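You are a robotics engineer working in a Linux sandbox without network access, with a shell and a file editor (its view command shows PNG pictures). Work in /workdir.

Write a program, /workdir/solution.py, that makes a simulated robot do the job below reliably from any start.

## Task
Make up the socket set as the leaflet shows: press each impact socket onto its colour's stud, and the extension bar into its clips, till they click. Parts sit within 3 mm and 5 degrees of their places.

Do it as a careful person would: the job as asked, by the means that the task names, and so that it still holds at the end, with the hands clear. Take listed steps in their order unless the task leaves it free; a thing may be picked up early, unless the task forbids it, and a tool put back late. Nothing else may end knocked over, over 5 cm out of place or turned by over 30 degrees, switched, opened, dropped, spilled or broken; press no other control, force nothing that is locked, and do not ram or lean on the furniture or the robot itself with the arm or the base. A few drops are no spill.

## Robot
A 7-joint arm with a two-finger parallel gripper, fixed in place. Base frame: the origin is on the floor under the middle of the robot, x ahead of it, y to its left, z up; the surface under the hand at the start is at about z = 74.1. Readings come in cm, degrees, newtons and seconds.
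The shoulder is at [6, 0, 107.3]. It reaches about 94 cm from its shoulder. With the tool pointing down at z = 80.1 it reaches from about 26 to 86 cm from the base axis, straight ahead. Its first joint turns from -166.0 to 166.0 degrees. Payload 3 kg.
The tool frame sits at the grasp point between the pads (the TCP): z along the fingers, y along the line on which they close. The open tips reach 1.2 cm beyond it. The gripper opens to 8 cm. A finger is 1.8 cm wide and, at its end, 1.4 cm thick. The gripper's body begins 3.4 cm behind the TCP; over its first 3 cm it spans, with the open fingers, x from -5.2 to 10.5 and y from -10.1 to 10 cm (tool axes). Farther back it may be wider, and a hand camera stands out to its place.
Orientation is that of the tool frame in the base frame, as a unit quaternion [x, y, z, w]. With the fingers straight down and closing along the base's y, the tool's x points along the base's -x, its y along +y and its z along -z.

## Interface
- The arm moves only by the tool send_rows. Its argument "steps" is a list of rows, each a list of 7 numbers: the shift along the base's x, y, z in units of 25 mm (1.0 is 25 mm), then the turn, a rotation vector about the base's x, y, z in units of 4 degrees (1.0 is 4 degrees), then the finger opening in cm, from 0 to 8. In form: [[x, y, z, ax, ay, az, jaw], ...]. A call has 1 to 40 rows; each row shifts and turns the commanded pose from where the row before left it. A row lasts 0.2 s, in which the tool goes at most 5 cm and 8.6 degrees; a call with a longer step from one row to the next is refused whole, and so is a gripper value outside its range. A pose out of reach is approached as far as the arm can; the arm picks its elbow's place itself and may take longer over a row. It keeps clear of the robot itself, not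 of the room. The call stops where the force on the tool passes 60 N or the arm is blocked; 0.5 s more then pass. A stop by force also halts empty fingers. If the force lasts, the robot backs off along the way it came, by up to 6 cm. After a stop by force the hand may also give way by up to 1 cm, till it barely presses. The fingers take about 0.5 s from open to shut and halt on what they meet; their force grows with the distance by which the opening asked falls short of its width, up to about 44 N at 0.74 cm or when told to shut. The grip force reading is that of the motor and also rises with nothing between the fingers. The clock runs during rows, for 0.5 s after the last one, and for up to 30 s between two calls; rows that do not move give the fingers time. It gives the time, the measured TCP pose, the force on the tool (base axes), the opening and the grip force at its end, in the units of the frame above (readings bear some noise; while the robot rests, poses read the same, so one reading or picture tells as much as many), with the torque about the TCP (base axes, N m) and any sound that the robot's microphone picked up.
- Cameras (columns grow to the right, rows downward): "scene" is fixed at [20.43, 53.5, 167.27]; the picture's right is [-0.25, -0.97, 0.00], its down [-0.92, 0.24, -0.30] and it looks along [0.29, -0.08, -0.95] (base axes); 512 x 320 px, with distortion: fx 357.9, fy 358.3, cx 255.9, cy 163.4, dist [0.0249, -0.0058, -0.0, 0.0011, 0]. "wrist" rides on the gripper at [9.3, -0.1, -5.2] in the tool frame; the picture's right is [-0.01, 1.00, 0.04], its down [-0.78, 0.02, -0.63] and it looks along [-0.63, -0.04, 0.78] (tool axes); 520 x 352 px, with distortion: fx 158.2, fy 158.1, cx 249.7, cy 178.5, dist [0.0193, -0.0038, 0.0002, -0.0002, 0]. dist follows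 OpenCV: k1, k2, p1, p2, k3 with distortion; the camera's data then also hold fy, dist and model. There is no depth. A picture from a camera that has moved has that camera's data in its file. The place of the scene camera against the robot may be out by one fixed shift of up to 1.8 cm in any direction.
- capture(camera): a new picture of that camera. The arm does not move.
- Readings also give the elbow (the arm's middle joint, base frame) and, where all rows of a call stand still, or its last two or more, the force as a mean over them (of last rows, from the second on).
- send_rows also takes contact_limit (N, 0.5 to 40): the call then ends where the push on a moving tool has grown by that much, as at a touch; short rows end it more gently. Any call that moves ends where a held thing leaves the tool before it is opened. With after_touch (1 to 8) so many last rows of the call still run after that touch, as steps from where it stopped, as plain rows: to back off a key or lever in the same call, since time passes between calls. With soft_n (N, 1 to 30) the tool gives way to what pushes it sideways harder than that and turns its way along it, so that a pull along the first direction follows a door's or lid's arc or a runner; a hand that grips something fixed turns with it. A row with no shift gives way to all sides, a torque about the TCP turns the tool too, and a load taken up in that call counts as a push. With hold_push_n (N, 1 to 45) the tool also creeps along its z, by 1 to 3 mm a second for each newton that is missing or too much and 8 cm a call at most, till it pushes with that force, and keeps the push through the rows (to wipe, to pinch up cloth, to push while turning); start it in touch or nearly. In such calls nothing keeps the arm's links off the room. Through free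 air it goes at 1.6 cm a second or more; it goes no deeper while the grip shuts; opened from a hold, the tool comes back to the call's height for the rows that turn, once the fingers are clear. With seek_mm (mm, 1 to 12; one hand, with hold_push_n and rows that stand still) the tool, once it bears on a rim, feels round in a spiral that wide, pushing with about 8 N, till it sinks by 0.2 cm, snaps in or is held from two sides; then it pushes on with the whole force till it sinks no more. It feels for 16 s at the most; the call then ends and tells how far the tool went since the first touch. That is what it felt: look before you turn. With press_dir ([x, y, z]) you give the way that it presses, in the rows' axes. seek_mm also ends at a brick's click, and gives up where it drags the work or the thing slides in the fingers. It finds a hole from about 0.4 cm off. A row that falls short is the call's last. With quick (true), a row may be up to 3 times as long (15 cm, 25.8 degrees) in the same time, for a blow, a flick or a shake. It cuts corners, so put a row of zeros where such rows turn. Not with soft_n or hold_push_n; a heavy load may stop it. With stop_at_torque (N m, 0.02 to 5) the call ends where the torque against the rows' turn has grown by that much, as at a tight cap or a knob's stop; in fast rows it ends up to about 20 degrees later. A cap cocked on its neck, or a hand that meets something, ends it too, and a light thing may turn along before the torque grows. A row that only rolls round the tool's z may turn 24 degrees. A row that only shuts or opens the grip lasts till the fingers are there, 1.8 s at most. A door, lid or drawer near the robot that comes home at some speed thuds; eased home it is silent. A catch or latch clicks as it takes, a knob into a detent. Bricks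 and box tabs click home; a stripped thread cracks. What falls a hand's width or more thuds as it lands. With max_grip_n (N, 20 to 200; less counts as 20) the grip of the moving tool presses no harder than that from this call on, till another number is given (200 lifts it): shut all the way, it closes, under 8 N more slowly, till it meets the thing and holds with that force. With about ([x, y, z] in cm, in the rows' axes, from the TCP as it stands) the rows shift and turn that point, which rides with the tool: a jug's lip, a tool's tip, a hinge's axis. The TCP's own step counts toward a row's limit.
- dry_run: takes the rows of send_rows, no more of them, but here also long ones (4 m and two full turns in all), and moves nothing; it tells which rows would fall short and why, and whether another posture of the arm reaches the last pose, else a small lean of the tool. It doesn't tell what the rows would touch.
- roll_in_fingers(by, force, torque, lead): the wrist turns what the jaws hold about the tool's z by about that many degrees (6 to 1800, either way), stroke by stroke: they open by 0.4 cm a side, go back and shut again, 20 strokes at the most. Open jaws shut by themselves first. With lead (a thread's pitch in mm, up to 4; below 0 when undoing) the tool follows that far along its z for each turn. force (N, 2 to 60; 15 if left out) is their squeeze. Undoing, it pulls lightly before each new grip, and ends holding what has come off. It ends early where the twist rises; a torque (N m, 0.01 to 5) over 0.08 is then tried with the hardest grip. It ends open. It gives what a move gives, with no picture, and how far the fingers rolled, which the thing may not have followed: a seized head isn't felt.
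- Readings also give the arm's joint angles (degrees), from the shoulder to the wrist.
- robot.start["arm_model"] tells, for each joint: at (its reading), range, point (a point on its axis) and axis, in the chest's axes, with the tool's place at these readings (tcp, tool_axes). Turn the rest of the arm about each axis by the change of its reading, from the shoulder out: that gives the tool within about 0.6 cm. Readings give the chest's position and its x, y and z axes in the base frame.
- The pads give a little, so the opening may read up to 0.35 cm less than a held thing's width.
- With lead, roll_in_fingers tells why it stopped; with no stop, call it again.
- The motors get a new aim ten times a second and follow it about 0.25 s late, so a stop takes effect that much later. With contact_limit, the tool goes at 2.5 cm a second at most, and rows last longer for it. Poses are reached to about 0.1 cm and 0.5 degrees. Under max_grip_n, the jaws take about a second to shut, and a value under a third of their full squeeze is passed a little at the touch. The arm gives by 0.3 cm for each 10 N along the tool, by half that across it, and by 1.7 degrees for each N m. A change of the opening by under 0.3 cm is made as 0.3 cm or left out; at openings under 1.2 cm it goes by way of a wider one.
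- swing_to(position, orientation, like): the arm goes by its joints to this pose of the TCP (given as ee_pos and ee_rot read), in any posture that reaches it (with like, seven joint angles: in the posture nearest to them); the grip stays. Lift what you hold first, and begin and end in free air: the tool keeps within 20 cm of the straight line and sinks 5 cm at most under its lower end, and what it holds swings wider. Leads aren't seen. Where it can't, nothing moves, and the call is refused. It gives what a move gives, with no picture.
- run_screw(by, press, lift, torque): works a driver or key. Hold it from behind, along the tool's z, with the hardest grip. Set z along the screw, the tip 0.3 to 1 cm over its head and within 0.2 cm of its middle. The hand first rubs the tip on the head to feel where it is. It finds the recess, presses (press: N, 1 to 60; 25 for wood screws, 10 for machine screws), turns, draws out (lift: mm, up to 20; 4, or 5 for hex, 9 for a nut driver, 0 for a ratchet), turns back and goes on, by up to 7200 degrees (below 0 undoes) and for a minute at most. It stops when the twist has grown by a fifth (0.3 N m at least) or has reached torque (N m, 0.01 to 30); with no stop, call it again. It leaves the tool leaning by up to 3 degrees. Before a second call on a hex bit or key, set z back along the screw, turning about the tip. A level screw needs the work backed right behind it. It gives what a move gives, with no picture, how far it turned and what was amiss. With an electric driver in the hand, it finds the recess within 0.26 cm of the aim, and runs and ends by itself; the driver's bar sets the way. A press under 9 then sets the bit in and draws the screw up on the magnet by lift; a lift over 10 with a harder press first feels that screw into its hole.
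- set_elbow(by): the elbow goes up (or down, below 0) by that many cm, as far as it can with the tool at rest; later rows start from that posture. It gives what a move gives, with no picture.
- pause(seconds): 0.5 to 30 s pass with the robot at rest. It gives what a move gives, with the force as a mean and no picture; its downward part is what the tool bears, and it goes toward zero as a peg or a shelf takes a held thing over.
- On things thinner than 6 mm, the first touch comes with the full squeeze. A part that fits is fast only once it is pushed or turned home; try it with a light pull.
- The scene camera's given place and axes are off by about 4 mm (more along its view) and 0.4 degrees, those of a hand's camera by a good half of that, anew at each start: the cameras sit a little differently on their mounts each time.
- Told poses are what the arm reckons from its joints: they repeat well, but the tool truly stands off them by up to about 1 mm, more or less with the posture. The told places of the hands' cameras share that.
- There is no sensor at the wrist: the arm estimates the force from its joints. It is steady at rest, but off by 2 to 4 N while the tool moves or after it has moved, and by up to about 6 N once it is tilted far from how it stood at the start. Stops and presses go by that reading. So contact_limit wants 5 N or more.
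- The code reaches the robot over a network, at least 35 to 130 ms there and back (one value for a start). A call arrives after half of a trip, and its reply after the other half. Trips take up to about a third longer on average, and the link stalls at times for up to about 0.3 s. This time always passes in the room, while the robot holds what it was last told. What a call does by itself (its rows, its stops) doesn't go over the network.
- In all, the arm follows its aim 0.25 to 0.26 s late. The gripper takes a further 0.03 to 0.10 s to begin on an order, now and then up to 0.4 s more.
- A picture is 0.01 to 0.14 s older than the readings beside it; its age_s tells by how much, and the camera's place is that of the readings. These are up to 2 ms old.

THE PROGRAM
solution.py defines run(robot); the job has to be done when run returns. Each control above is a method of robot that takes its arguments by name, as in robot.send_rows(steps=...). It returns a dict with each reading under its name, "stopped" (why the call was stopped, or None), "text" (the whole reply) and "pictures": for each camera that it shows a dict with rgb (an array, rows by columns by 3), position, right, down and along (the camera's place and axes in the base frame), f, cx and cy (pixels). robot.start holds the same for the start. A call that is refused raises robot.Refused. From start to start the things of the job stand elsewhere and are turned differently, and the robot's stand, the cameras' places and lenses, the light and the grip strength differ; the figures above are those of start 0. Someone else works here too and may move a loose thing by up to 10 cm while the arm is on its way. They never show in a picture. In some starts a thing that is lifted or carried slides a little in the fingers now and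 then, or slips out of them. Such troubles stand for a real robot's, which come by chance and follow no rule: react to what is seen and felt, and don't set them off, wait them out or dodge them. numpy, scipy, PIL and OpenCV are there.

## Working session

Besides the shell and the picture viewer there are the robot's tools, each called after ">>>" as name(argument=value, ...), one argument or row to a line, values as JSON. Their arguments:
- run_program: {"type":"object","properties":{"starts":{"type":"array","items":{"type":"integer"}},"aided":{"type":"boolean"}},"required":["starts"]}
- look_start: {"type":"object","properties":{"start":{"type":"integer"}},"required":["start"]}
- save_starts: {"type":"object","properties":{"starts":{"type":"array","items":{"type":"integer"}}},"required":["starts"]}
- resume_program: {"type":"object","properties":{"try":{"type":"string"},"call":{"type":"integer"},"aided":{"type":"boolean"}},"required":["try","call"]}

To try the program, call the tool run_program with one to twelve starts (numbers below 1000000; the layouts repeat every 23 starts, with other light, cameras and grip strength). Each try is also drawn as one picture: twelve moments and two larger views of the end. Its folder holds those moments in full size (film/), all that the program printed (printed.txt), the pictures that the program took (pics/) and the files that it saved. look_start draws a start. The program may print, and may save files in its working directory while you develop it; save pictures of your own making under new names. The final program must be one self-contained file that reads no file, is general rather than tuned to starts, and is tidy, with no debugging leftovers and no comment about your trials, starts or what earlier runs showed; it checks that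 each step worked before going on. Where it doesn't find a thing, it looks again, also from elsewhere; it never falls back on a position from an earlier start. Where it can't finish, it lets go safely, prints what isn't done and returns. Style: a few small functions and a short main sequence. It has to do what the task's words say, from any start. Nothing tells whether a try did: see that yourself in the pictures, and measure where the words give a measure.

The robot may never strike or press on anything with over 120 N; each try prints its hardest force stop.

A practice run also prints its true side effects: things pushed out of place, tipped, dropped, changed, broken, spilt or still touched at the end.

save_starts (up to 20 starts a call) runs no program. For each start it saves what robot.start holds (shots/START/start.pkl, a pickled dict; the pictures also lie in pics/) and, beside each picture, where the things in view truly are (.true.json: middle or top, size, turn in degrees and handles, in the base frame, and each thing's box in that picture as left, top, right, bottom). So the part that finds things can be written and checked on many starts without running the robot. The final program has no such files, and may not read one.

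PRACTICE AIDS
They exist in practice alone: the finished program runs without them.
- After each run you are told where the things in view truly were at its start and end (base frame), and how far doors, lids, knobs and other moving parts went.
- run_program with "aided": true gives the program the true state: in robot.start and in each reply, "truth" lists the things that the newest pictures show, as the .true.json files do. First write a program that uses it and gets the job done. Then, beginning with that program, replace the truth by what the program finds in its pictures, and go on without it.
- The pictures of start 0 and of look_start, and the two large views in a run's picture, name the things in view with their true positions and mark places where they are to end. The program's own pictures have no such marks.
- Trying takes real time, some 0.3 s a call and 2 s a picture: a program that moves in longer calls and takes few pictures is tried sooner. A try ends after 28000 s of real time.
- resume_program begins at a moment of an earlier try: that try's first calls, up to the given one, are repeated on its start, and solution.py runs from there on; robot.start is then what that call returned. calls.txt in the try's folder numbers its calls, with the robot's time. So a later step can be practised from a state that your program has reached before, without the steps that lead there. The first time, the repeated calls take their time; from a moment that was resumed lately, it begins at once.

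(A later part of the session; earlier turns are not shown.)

View /workdir/v/a.png

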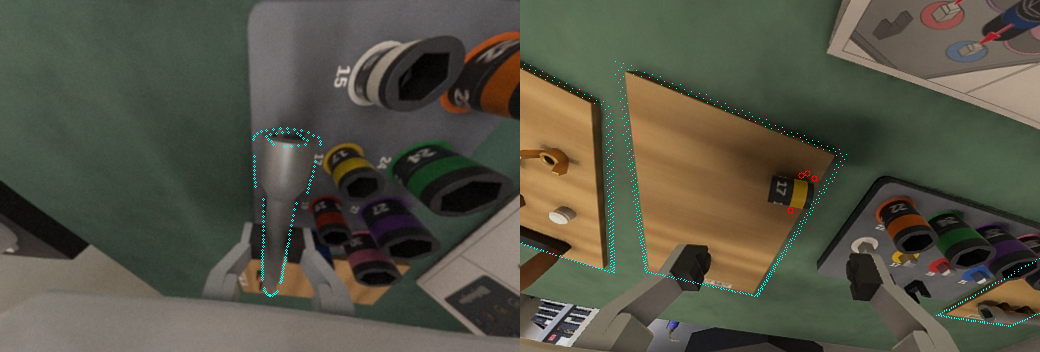

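```bash
cd /workdir && wc -l src/*.py
```

```text
   16 src/00_head.py
   86 src/10_geometry.py
   79 src/20_kit.py
  155 src/30_arm.py
  115 src/40_view.py
  108 src/50_edges.py
  102 src/52_holder.py
  208 src/54_parts.py
  169 src/60_bench.py
  227 src/70_plan.py
  152 src/80_job.py
  221 src/85_handle.py
   15 src/90_main.py
 1653 total
```

```bash
cd /workdir && cat src/70_plan.py
```

```text
# ---------------------------------------------------------------- planning

STANDOFF = 4.5  # the hand takes its last look from this far before a grasp
HOVER_HEIGHT, TRAVEL_HEIGHT = 7.0, 8.0
Grasp = namedtuple("Grasp", "pose grip jaw cost")  # the grip is the part's pose in the tool frame


def hand_points(job):
    """Points on the hand and on its load, in the tool frame."""
    load, jaw = ([apply(job.grip, job.load.hull())], job.load.width(job.grip)) if job.load else ([], OPEN)
    return np.vstack([job.body, finger_points(jaw, -1), finger_points(jaw, 1)] + load)


def crowding(job, poses, jaw, load=None):
    """A cost for each tool pose that grows as hand or wrist come near to anything but the load."""
    def gap(points):
        placed = apply_each(poses, points)
        return job.bench.gap(placed, load).min(1), job.bench.clutter_gap(placed).min(1)

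    fingers, finger_clutter = gap(np.vstack([finger_points(jaw, -1), finger_points(jaw, 1)]))
    body, body_clutter = gap(job.body)
    posture = job.arm.posture(poses)
    back = unit(posture.elbow - posture.wrist)
    joints = np.stack([posture.wrist + aside * posture.hinge + along * back
                       for aside, along in ((0, 0), (7.5, 0), (6, 8), (3, 16), (0, 24))], 1)
    wrist = job.bench.gap(joints, load).min(1) - 5.5
    cost = (3 * ramp(fingers, 0.6, 0) ** 2 + 6 * ramp(np.minimum(body, wrist), 1.8, 0) ** 2
            + 15 * ramp(fingers, 0.15, 0.02) + 25 * ramp(body, 0.5, 0.2)
            + 60 * ramp(finger_clutter, 0.2, -0.6) + 20 * ramp(body_clutter, 0.8, -3))
    return np.where((fingers < 0.02) | (body < 0.2) | (wrist < 0.4), np.inf, cost)


def pose_cost(job, poses, jaw, load=None):
    poses = np.array(poses)
    cost = job.arm.strain(poses)
    reachable = np.isfinite(cost)
    if reachable.any():
        cost[reachable] += crowding(job, poses[reachable], jaw, load)
    return cost


def effort(arm, start, poses):
    """A small cost for turning the joints from one tool pose to each of the others."""
    return abs(arm.posture(np.array(poses)).joints - arm.posture(start).joints).sum(1) / 400


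def raised(job, pose, height=HOVER_HEIGHT):
    """The tool pose, lifted till all of hand and load is that high over the table."""
    lowest = apply(pose, hand_points(job))[:, 2].min()
    return shift(max(0, job.bench.table + height - lowest) * Z) @ pose


def departure(job, pose):
    """The tool pose, lifted for travelling; a stretched arm draws in as it rises."""
    above, out = raised(job, pose, TRAVEL_HEIGHT), (pose[:3, 3] - job.arm.shoulder) * (X + Y)
    return shift(-(above - pose)[2, 3] * ramp(norm(out), 82, 86) * unit(out)) @ above


def backed_off(pose, distance):
    """The tool pose, moved up as straight as fingers on both sides of a thing allow."""
    return shift(distance * unit(Z - pose[2, 1] * pose[:3, 1])) @ pose


def plan_route(job, goal):
    """The joint angles by way of which to swing to a raised goal: higher up and
    drawn in toward the base as far as the things on the table ask."""
    arm, bench, points = job.arm, job.bench, hand_points(job)
    ends = np.array([arm.joints, arm.posture(goal).joints])
    routes = []
    for farthest, rise in ((np.inf, 0), (np.inf, 5), (70, 3), (62, 5), (54, 5), (54, 12), (46, 12)):
        poses, inner = np.array([arm.aim, goal]), ends.copy()
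        out = (poses[:, :3, 3] - arm.shoulder) * (X + Y)
        poses[:, :3, 3] += rise * Z - unit(out) * np.maximum(norm(out) - farthest, 0)[:, None]
        inner[:, :4] = arm.posture(poses).joints[:, :4]
        stops = [ends[0], *inner, ends[1]] if rise else list(ends)
        swept = apply_each(arm.tool_poses(np.vstack([np.linspace(a, b, 25) for a, b in zip(stops, stops[1:])])), points)
        room = min(bench.barrier_gap(swept).min(), bench.clutter_gap(swept).min(),
                   swept[..., 2].min() - bench.table - HOVER_HEIGHT + 2.3)
        routes.append((rise / 100 - min(room, 2.5), stops[1:]))
    return min(routes, key=first)[1]


def plan_view(job, target, dislike, distance=17.0, spins=range(-90, 181, 45)):
    """A tool pose that shows the target well; dislike(sights) is a cost for each direction of sight."""
    arm, bench = job.arm, job.bench
    poses, sights, costs = [], [], []
    for inward, nod, spin, aside, farther in product((0, -20, -40), (0, 25), spins, (12, 25, 36), (0, 4, 9, 16, 30)):
        pose = arm.polar_pose(arm.bearing(target), 0, 0, inward, spin) @ turn(nod * Y)
        sights.append((pose @ turn(-aside * Y))[:3, 2])
        pose[:3, 3] = target - (distance + farther) * sights[-1] - pose[:3, :3] @ job.lens
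        poses.append(pose)
        costs.append(farther / 4 + abs(aside - 30) / 25 + 10 * (raised(job, pose) - pose)[2, 3])
    sights = np.array(sights)
    costs = costs + dislike(sights) + pose_cost(job, poses, OPEN, job.load) + effort(arm, arm.aim, poses)
    costs += 3 * ramp(bench.gap(target - np.arange(4, 16)[:, None, None] * sights).min(0), 1.2, 0)
    costs += 6 * ramp(bench.barrier_gap(apply_each(np.array(poses), job.body)).min(1), 4, 1)
    return raised(job, poses[np.argmin(costs)] if np.isfinite(costs.min()) else arm.aim)


def socket_grasps(part):
    """Yields grasps across the socket from all sides: near its top where that helps to stand it up."""
    base = part.pose if part.pose[2, 2] > 0.9 else frame(part.pose[:3, 3], part.pose[:3, 2])
    top, slants = part.length / 2 - 0.7, (0, 15, 30, 40, 45, 50, 70, 90, 110, 130, 135, 140, 160, 180)
    for around, slant, flip in product(range(0, 360, 15), slants, (0, 180)):
        side, hand = base @ turn(around * Z), turn(slant * Y) @ DOWN @ turn(flip * Z)
        if (side @ hand)[2, 2] < -0.58 and (slant % 180 or not flip):
            along = top if slant < 60 else -top if part.pose[2, 2] < -0.5 else 0
            for out in (0, 0.3, 0.6, 0.9) if slant % 180 else (0,):
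                pose = side @ shift([out, 0, along]) @ hand
                yield Grasp(pose, inv(pose) @ part.pose, 2 * part.radius, out + 8 * (out > 0.7))


def awkward_grasps(part):
    """Yields more grasps for a lying socket: by its ends, off its middle, and askew, from
    where it swings into line as the fingers shut."""
    level = frame(part.pose[:3, 3], part.pose[:3, 2])
    outline = grid([0], np.linspace(-1, 1, 15) * part.radius, np.linspace(-0.5, 0.5, 21) * part.length)
    hands = [turn(slant * Y) @ DOWN @ turn(flip * Z) for slant in range(40, 141, 10) for flip in (0, 180)]
    by_sides = product([0], (0, -20, 20, -30, 30, -40, 40), np.linspace(-1.5, 1.5, 7), (0, -15, 15))
    by_ends = product([90], (0, -12, 12, -24, 24), np.linspace(-0.8, 0.8, 5) * part.radius, (0, -6, 6))
    for (square, skew, aside, bank), out in product([*by_sides, *by_ends], (0.3, 0.65)):
        aligned, askew = (level @ turn(way * X) @ shift([out, 0, aside]) for way in (square, square + skew))
        points = apply(inv(askew) @ level, outline)
        across = points[abs(points[:, 2]) < 1.3, 1]
        askew = askew @ shift((across.min() + across.max()) / 2 * Y) @ turn(bank * Z)
        held = inv(aligned if square else aligned @ turn(bank * Z)) @ part.pose
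        cost = 1 + abs(skew) / 3 + 2 * aside ** 2 + out + (1 + abs(bank) / 2 if square else abs(bank) / 15)
        yield from (Grasp(askew @ hand, hand.T @ held, round(np.ptp(across), 1), cost) for hand in hands)


def bar_grasps(part):
    """Yields grasps across the shaft, best at its middle and with the thick end toward the camera."""
    level = frame(part.pose[:3, 3], part.pose[:3, 2])
    for around, slant, flip, along, out in product(range(-33, 34, 11), range(50, 131, 20), (0, 180),
                                                   (-0.2, -3.0, 2.0, 4.0), (0.35, 0.65)):
        hand = turn(slant * Y) @ DOWN @ turn(flip * Z)
        pose = level @ turn(around * Z) @ shift([out, 0, along]) @ hand
        cost = abs(around) / 5 + abs(slant - 90) / 15 + abs(along + 0.5) + out + (0 if hand[2, 0] < 0 else 1.5)
        yield Grasp(pose, inv(pose) @ part.pose, 2 * part.sections[1, 0], cost)


def rate_grasps(job, part, grasps):
    """Those of the grasps that are feasible, with some play in the jaws, the cheapest first."""
    poses, grips, spans, costs = map(np.array, zip(*grasps))
    costs = costs + effort(job.arm, job.arm.aim, poses)
    for failed in part.failed_grasps:
        costs += 8 * ramp(norm(turn_of(poses @ inv(failed))), 50, 0) * ramp(norm((poses - failed)[:, :3, 3]), 2.5, 1)
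    grasps = []
    for span, (play, price) in product(set(spans), ((1.6, 0), (0.8, 1))):
        same = np.nonzero(spans == span)[0]
        total = costs[same] + price + pose_cost(job, poses[same], span + play)
        grasps += [Grasp(poses[i], grips[i], span + play, cost) for i, cost in zip(same, total) if cost < np.inf]
    return sorted(grasps, key=lambda grasp: grasp.cost)


def seat_places(job, part, grip):
    """Yields (part pose, cost) for the ways in which the part fits its seat."""
    if not part.is_socket and abs(inv(grip)[2, 3]) > 0.9:
        return
    for roll in range(0, 360, 90 if part.is_socket else 3):
        place = job.bench.holder @ part.seat @ turn(roll * Z)
        tilt = angle(place[:3, :3] @ grip[2, :3], -Z)
        if tilt < 25:
            yield place, tilt / (2 if part.is_socket else 4)


def standing_places(job, part, grip):
    """Yields (part pose, cost) for standing a socket on the free spot, if need be
    on its head; a slight lean rights itself."""
    way_up, price = (np.eye(4), 8) if grip[2, 2] < 0 else (DOWN, 40)
    held = grip @ way_up
    slant = angle(held[:3, 2], -Z)
    if not part.is_socket or slant > 58:
        return
    for spin, tip in product(range(0, 360, 30), (0, 5, 10, 15) if slant > 25 else (0,)):
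        place = turn(spin * Z) @ turn(tip * unit(np.cross(inv(held)[:3, 2], -Z)))
        yield shift(job.spot + part.rest_height(place[:3, 2]) * Z) @ place @ way_up, price + (tip / 7) ** 2


def lying_places(job, part, grip):
    """Yields (part pose, cost) for laying the part on the free spot, so that it is easy to take again."""
    if abs(grip[2, 2]) > 0.8:
        return
    held = inv(frame(grip[:3, 3], grip[:3, 2], -Z)) @ grip
    levels = np.array([frame(job.spot + part.radius * Z, way) for way in ring(np.arange(0, 360, 30))])
    regrasps = levels @ shift([0.6, 0, 1.2]) @ turn((45 if part.is_socket else 90) * Y) @ DOWN @ turn(180 * Z)
    for level, sequel in zip(levels, pose_cost(job, regrasps, 4.0, part)):
        yield level @ held, 17 + min(sequel, 12) / 2


ASIDE = (standing_places, lying_places)
ALL_PLACES = (seat_places, *ASIDE)


def plan_place(job, part, grip, start, kinds=ALL_PLACES):
    """The cheapest (cost, tool pose, kind) with which the part, so gripped, can be put somewhere."""
    options = [(place, cost, kind) for kind in kinds for place, cost in kind(job, part, grip)]
    if not options:
        return np.inf, None, None
    places, costs, kinds = zip(*options)
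    tools = np.array(places) @ inv(grip)
    costs = costs + pose_cost(job, tools, part.width(grip) + 0.8, part) + effort(job.arm, start, tools)
    best = np.argmin(costs)
    return costs[best], tools[best], kinds[best]


def best_grasp(job, part, grasps):
    """The (cost, grasp) that is cheapest along with the place to which it can bring the part."""
    least, best, tried = np.inf, None, Counter()
    for grasp in rate_grasps(job, part, grasps):
        family = tuple(np.round(grasp.grip[:3, 2:] * [10, 4]).ravel())
        if grasp.cost >= least or sum(tried.values()) > (250 if best else 800):
            break
        if tried[family] < (2 if part.is_socket and grasp.grip[2, 2] > -0.9 else 24):
            before = pose_cost(job, [backed_off(grasp.pose, way) for way in (1.5, 3, STANDOFF)], grasp.jaw).max()
            tried[family] += before < np.inf
            cost = grasp.cost + before / 4 + plan_place(job, part, grasp.grip, grasp.pose)[0]
            least, best = min((least, best), (cost, grasp), key=first)
    return least, best


def plan_grasp(job, part):
    """The grasp that brings the part to its seat, or else a step nearer to that; or None."""
    cost, grasp = best_grasp(job, part, (socket_grasps if part.is_socket else bar_grasps)(part))
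    if cost > 20 and part.is_socket and abs(part.pose[2, 2]) < 0.5:
        cost, grasp = min((cost, grasp), best_grasp(job, part, awkward_grasps(part)), key=first)
    return grasp
```

```bash
cd /workdir && cat src/80_job.py src/85_handle.py src/90_main.py
```

```text
# ---------------------------------------------------------------- moving about and looking

TABLE_GUESS = 74.1  # the table's height as the task gives it
SURE = 0.06  # a part with this merit counts as found


class Job:
    """The robot, what it knows of the bench, and what it holds."""

    def __init__(self, robot):
        self.robot, self.arm, self.camera = robot, Arm(robot), Camera()
        picture = robot.start["pictures"]["wrist"]
        self.camera.learn_white(picture["rgb"], 0.04)
        self.lens = apply(inv(self.arm.pose), picture["position"])
        self.body = body_points(self.lens)
        self.bench = self.spot = None
        self.load = self.grip = None  # the part in the fingers, and its pose in the tool frame

    def look(self):
        view = View(self.robot.capture(camera="wrist")["pictures"]["wrist"], self.camera)
        view.blank_hand(self.arm.pose, self.arm.gap)
        return view.develop()

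    def travel(self, goal):
        """Go up and over everything, then feel down to the goal; tells whether the tool got there."""
        arm, above, near = self.arm, raised(self, goal, TRAVEL_HEIGHT), raised(self, goal)
        if not arm.move(departure(self, arm.aim)):
            return False
        *by_way_of, last = plan_route(self, above)
        go = arm.carry if self.load else arm.swing
        return (all(map(go, by_way_of)) and go(last, above) and arm.move(near)
                and (np.allclose(near, goal) or arm.move(goal, 0.5, contact_limit=10)))

    def look_at(self, target, dislike, **options):
        self.travel(plan_view(self, target, dislike, **options))
        return self.look()


def slanting(degrees):
    return lambda sights: abs(angle(sights, -Z) - degrees) / 15


def survey(job, bearing):
    """Views from high up of the table round this bearing."""
    side = np.sign(bearing - job.arm.bearing(job.arm.aim[:3, 3])) or 1
    views = []
    for aside, distance, height, inward in ((-36, 52, 30, 10), (-12, 56, 30, 10), (12, 56, 30, 10),
                                            (36, 52, 30, 10), (25, 36, 24, 25), (-25, 36, 24, 25)):
        pose = job.arm.polar_pose(bearing + side * aside, distance, TABLE_GUESS + height, inward)
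        if job.bench:
            job.travel(pose)
        else:
            job.arm.swing(job.arm.posture(pose).joints, pose)
        views.append(job.look())
    return views


def holder_hint(job):
    """Where the scene camera seems to show the holder."""
    view = View(job.robot.capture(camera="scene")["pictures"]["scene"], Camera())
    view.camera.learn_white(view.rgb, 0.04)
    return spot_holder(view.develop(), np.array([20, 0, TABLE_GUESS + PLATE[2]]), 75, SCALES)[1][:3, 3]


def map_bench(job):
    """Find the holder, calibrate the hand's camera on it, and map what lies round it."""
    near = holder_hint(job)
    for elsewhere in (0, 50, 25, 0, 50):
        bearing = np.clip(job.arm.bearing(near), -20, 80)
        overviews = survey(job, bearing)
        job.camera.learn_white([view.rgb for view in overviews[:4]], 0.04)
        job.camera.error = np.zeros(8)
        sightings = [sighting for view in overviews if (sighting := sight_holder(view.develop(), near, 45))]
        if not sightings:
            near = 55 * ring(elsewhere) + near * Z
            continue
        job.bench, near = Bench(*sightings[-1], overviews), sightings[-1][0][:3, 3]
        close = [job.look_at(near, slanting(slant), spins=[spin])
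                 for spin, slant in ((-90, 30), (0, 5), (0, 50), (90, 10), (170, 25))]
        if found := calibrate(overviews + close, near):
            job.bench = Bench(*found, [view.develop() for view in overviews])
            for part in job.bench.parts:
                part.leads = gather_leads(job.bench, overviews, part)
                part.pose = part.leads.pop(0) if part.leads else None
            return
    raise CannotFinish("the holder was not found")


def check_holder(job, view):
    """Bring the holder's pose up to date; tells whether the view shows it."""
    bench = job.bench
    seated = [part for part in bench.parts if part.clicked]
    blockers = [(part, pose) for part, pose in bench.placed(job.load) if not part.clicked]
    blockers += [(job.load, job.arm.pose @ job.grip)] if job.load else []
    spotted = spot_holder(view, bench.holder[:3, 3], 14, [bench.scale], seated)[1]
    share, pose = max((track_holder(view, start, bench.scale, seated, blockers, reach)
                       for start, reach in ((bench.holder, 0.4), (spotted, 0.9))), key=first)
    if share > 0.68:
        bench.holder = pose
    return share > 0.68


def find_holder_again(job):
    for distance, slant, spin in ((24, 10, 0), (30, 30, 0), (24, 20, 90), (24, 20, -90)):
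        if check_holder(job, job.look_at(job.bench.holder[:3, 3], slanting(slant), distance=distance, spins=[spin])):
            return
    raise CannotFinish("the holder is no longer to be seen")


def inspect(job, part, guess):
    """Look at a place from two sides or more; if the part is near there, note its pose and its neighbours'."""
    def dislike(sights):
        off_axis = angle(sights, guess[:3, 2])
        cost = 20 * ramp(abs(off_axis - 90), 45, 80) ** 2 + (0 if part.is_socket else abs(off_axis - 55) / 12)
        return cost + slanting(35)(sights) + sum(5 * ramp(angle(sights, target - view.eye), 45, 0) for view in views)

    bench, views, merit, hope = job.bench, [], 0, 0
    while len(views) < 2 or (merit < 2 * SURE and hope > SURE / 5 and len(views) < 4):
        target = apply(guess, (0 if part.is_socket else -2.5) * Z)
        views.append(job.look_at(target, dislike))
        merit, pose = identify(bench, views[-2:], part, guess)
        if merit < SURE and len(views) > 1:  # it may have been moved between the views
            merit, pose = identify(bench, views[-1:], part, guess)
            merit = min(merit, SURE / 2)
        guess, hope = pose if merit > SURE / 8 else guess, max(merit, hope / 3)
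    for other in bench.parts:
        if other is not part and not other.clicked:
            sureness, pose = identify(bench, views[-2:], other, guess, 16)
            other.pose = pose if sureness > 2 * SURE else other.pose
    if merit > SURE:
        part.pose = guess
        bench.chart_rests(views[-2:], guess[:3, 3])
    return merit > SURE


def places_to_seek(job, part):
    """Yields poses near which the part may be: the known ones, then those that new, wider looks suggest."""
    bench, known, part.pose = job.bench, part.pose, None
    yield from [known] * (known is not None)
    while part.leads:
        yield part.leads.pop(0)
    yield from gather_leads(bench, survey(job, job.arm.bearing(bench.holder[:3, 3])), part)
    for target in bench.search_grid(bench.holder if known is None else known, job.arm.shoulder):
        merit, pose = identify(bench, [job.look_at(target, slanting(15), distance=26)], part, shift(target), 22)
        if merit > SURE / 2:
            yield pose


def locate(job, part):
    if not any(inspect(job, part, guess) for guess in places_to_seek(job, part)):
        raise CannotFinish(f"the {part.name} was not found")
    part.leads = []
# ---------------------------------------------------------------- handling the parts

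GIVE = 0.04  # cm by which arm and pads yield to each newton of a push
FULL_PUSH = 48.0


def holding(job):
    """Shut the fingers, if they are not yet; tells whether the load is between them."""
    job.arm.set_jaw(0)
    return job.arm.gap > 0.6 * job.load.width(np.eye(4))


def give_up_load(job):
    """Note that the load has slipped out, and is to be sought under the hand."""
    part, pose, job.load = job.load, job.arm.pose @ job.grip, None
    part.pose = frame(pose[:3, 3] * (X + Y) + (job.bench.table + 2) * Z, Z if part.is_socket else pose[:3, 2])


def pick(job, part):
    """Take the part; tells whether it is in the fingers."""
    arm, bench = job.arm, job.bench
    job.spot = bench.free_spot(part, arm.shoulder)
    grasp = plan_grasp(job, part)
    part.misses += 1
    if grasp is None:
        return False
    arm.jaw = float(min(grasp.jaw, OPEN))
    arrived = job.travel(backed_off(grasp.pose, STANDOFF))
    pose, shares = fit_part([job.look()], part, part.pose, (0.4, 0.25, 0.15), (0.2, 0.2, 0.05, 3, 3, 3),
                            bench.placed(part), rolled=True)
    if arrived and shares[0] > 0.55 and norm((pose - part.pose)[:3, 3]) < 0.6:
        if arm.move(grasp.pose, 0.15, contact_limit=8):
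            job.load, job.grip = part, grasp.grip
            if holding(job) and arm.move(backed_off(grasp.pose, 2), 1):
                part.pose, part.misses, part.failed_grasps = None, 0, []
                return True
            job.load = None
            arm.set_jaw(grasp.jaw)
        arm.move(backed_off(arm.aim, 2))
    part.failed_grasps.append(grasp.pose)
    return False


def check_grip(job, view):
    """Bring the load's pose in the fingers up to date."""
    part, views = job.load, [view.relative_to(job.arm.pose)]
    best = 0.6, job.grip
    for slide, tip in product((0, 0.6, 1.2), (0, -20, 20)):
        start = turn(tip * Y) @ shift(-slide * job.arm.pose[2, :3]) @ job.grip
        grip, shares = measure_part(views, part, start, spread=(0.3, 0.1, 0.3, 4, 4, 10))
        best = max(best, (shares[0] - 0.1 * bool(slide or tip), grip), key=first)
        if best[0] > 0.8:
            break
    job.grip = best[1]


def check_spot(job, view):
    """Choose another free spot if the view shows that something has come to lie on this one."""
    bench = job.bench
    layer = np.where(view.cover(apply(job.arm.pose @ job.grip, job.load.hull())), np.nan, view.likeness(TABLE_COLOUR))
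    near = norm(bench.cells - job.spot) < job.load.length / 2 + 4
    taken = opened(near & bench.bare & (view.read(np.float32(layer), bench.cells) < 0.2), 0.8)
    if taken.any():
        bench.bare &= ~taken
        check_holder(job, view)
        job.spot = bench.free_spot(job.load, job.arm.shoulder)


def push(arm, rest, force, lowest, *unguided):
    """Press down in small steps up to a click, that force or that height; rest is what the force read in free air.
    The tool gives way sideways, but keeps its place along the directions in which nothing guides it."""
    anchor = arm.pose
    while not arm.heard_click and (felt := arm.force - rest)[2] < force and arm.pose[2, 3] > lowest:
        aside = 0.008 * felt * (X + Y)
        aside += sum(way * dot(way, 0.6 * (anchor - arm.pose)[:3, 3] - aside / 2) for way in unguided)
        step = np.interp(felt[2], (10, 24), (0.16, 0.06))
        if not arm.follow([shift(aside - step * Z) @ arm.aim]):
            break


def rub(arm, along):
    """Draw the tool to and fro while it presses, up to a click: the clips take the bar at one place only."""
    for way in [1] * 7 + [-1] * 14 + [1] * 7:
        if arm.heard_click or not arm.follow([shift(0.1 * way * along) @ arm.aim]):
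            break


def wiggle(arm):
    """Rub round a little, twisting to and fro, so that a part on the edge of its seat slides in."""
    arm.follow([shift(0.12 * ring(phase)) @ arm.aim @ turn(4 * ring(phase / 2)[1] * Z) for phase in range(0, 720, 60)]
               + [arm.aim])


def ease(arm, rest):
    """Take the push back without pulling."""
    for _ in range(3):
        if (arm.force - rest)[2] > 6:
            arm.follow([shift(0.8 * GIVE * (arm.force - rest)[2] * Z) @ arm.aim])


def let_go(job):
    """Open the fingers a little and draw them off the load."""
    arm = job.arm
    job.load.pose, job.load = arm.pose @ job.grip, None
    arm.set_jaw(arm.gap + 0.8)
    arm.move(backed_off(arm.aim, STANDOFF), 1)


def set_down(job, goal):
    """Lower the load until the table bears it, and let go."""
    arm = job.arm
    if arm.move(shift(0.4 * Z) @ goal, 0.5, contact_limit=8):
        push(arm, arm.force, 4.5, goal[2, 3] - 0.3)
    let_go(job)


def press_home(job, part):
    """Press with the fingertips on a part that sits loosely on its seat."""
    arm, seat = job.arm, job.bench.holder @ part.seat
    top = (part.length if part.is_socket else part.width(np.eye(4))) / 2 + 1.2
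    arm.jaw = float(2 * part.radius - 1.4) if part.is_socket else 0.0
    poses = [shift(seat[:3, 3] + top * Z) @ turn(spin * Z) @ DOWN for spin in range(0, 360, 15)]
    goal = poses[np.argmin(pose_cost(job, poses, arm.jaw, part) + effort(arm, arm.aim, poses))]
    if job.travel(shift(1.5 * Z) @ goal):
        rest, along = arm.force, seat[:3, 2] * (X + Y)
        if part.is_socket:
            push(arm, rest, FULL_PUSH, goal[2, 3] - 0.2, X, Y)
            part.clicked = (arm.force - rest)[2] >= FULL_PUSH and arm.pose[2, 3] < goal[2, 3] + 0.1
        else:
            push(arm, rest, FULL_PUSH, goal[2, 3] - 0.6, along)
            rub(arm, along)
        arm.move(shift(3 * Z) @ goal, 1)


def press_in(job, goal):
    """Press the load onto its seat and let go. If it does not go in, lift it again and tell so."""
    arm, part, scale = job.arm, job.load, job.bench.scale
    if arm.move(shift((scale * STUD_HEIGHT + 0.35) * Z) @ goal, 0.5, contact_limit=8):
        rest, along = arm.force, (job.bench.holder @ part.seat)[:3, 2] * (X + Y)
        entered, lowest = goal[2, 3] + (0.75 if part.is_socket else 0.4) * scale, goal[2, 3] - 0.5
        push(arm, rest, 12, lowest, along)
        if arm.pose[2, 3] > entered:
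            wiggle(arm)
            push(arm, rest, 16, lowest, along)
        if arm.heard_click or arm.pose[2, 3] <= entered:
            push(arm, rest, FULL_PUSH, lowest, along)
            resisted = (arm.force - rest)[2] > 10
            ease(arm, rest)
            let_go(job)
            if resisted and not arm.heard_click:
                press_home(job, part)
            part.clicked |= arm.heard_click
            return True
    arm.move(shift(3 * Z) @ arm.aim, 1)
    return False


def deliver(job):
    """Carry the load to its seat and press it home, or set it down where it can be taken better."""
    arm, part, misses = job.arm, job.load, 0
    for _ in range(10):
        cost, goal, kind = plan_place(job, part, job.grip, arm.aim, ALL_PLACES if misses < 3 else ASIDE)
        if cost == np.inf:
            break
        job.travel(raised(job, goal))
        view = job.look()
        if not holding(job):
            give_up_load(job)
            return
        check_grip(job, view)
        if kind is not seat_places:
            check_spot(job, view)
        elif not check_holder(job, view):
            find_holder_again(job)
        cost, goal, _ = plan_place(job, part, job.grip, arm.aim, [kind])
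        if cost == np.inf or norm((raised(job, goal) - arm.aim)[:3, 3]) > 3 or norm(turn_of(inv(goal) @ arm.aim)) > 50:
            continue
        if not arm.move(raised(job, goal), 1):
            continue
        if kind is not seat_places:
            set_down(job, goal)
            return
        if press_in(job, goal):
            return
        misses += 1
    raise CannotFinish(f"the {part.name} could not be put anywhere")


def on_its_seat(bench, part):
    offset = inv(bench.holder @ part.seat) @ part.pose
    rise = (part.pose - bench.holder @ part.seat)[:3, 3]
    return angle(offset[:3, 2], Z) < 10 and norm(rise[:2]) < 0.4 and rise[2] < 1.05 * bench.scale


def fit(job, part):
    """Bring one part from wherever it lies into its seat."""
    job.arm.heard_click = False
    for _ in range(30):
        job.arm.jaw = OPEN
        locate(job, part)
        part.clicked = job.arm.heard_click and on_its_seat(job.bench, part)  # it may have fallen home
        job.arm.heard_click = False
        if not part.clicked and pick(job, part):
            deliver(job)
        if part.clicked:
            return
        if part.misses == 8:
            raise CannotFinish(f"the {part.name} cannot be taken where it lies")
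    raise CannotFinish(f"the {part.name} would not go home")


def withdraw(job):
    """Put down whatever is still held, and take the hand clear."""
    arm = job.arm
    if job.load:
        goal = shift(job.spot - (arm.aim @ job.grip)[:3, 3]) @ arm.aim
        goal = shift((job.bench.table - apply(goal, hand_points(job))[:, 2].min()) * Z) @ goal
        job.travel(raised(job, goal))
        set_down(job, goal)
    if job.bench:
        job.travel(arm.polar_pose(arm.bearing(arm.aim[:3, 3]), 42, job.bench.table + 25))
# ---------------------------------------------------------------- the job


def run(robot):
    job = Job(robot)
    try:
        map_bench(job)
        for part in job.bench.parts:
            fit(job, part)
        print("All eight sockets and the extension bar have clicked home.")
    except (CannotFinish, robot.Refused) as trouble:
        parts = job.bench.parts if job.bench else make_parts(1)
        print(f"Stopped: {trouble}. Not fitted: {', '.join(part.name for part in parts if not part.clicked)}.")
    finally:
        withdraw(job)
```

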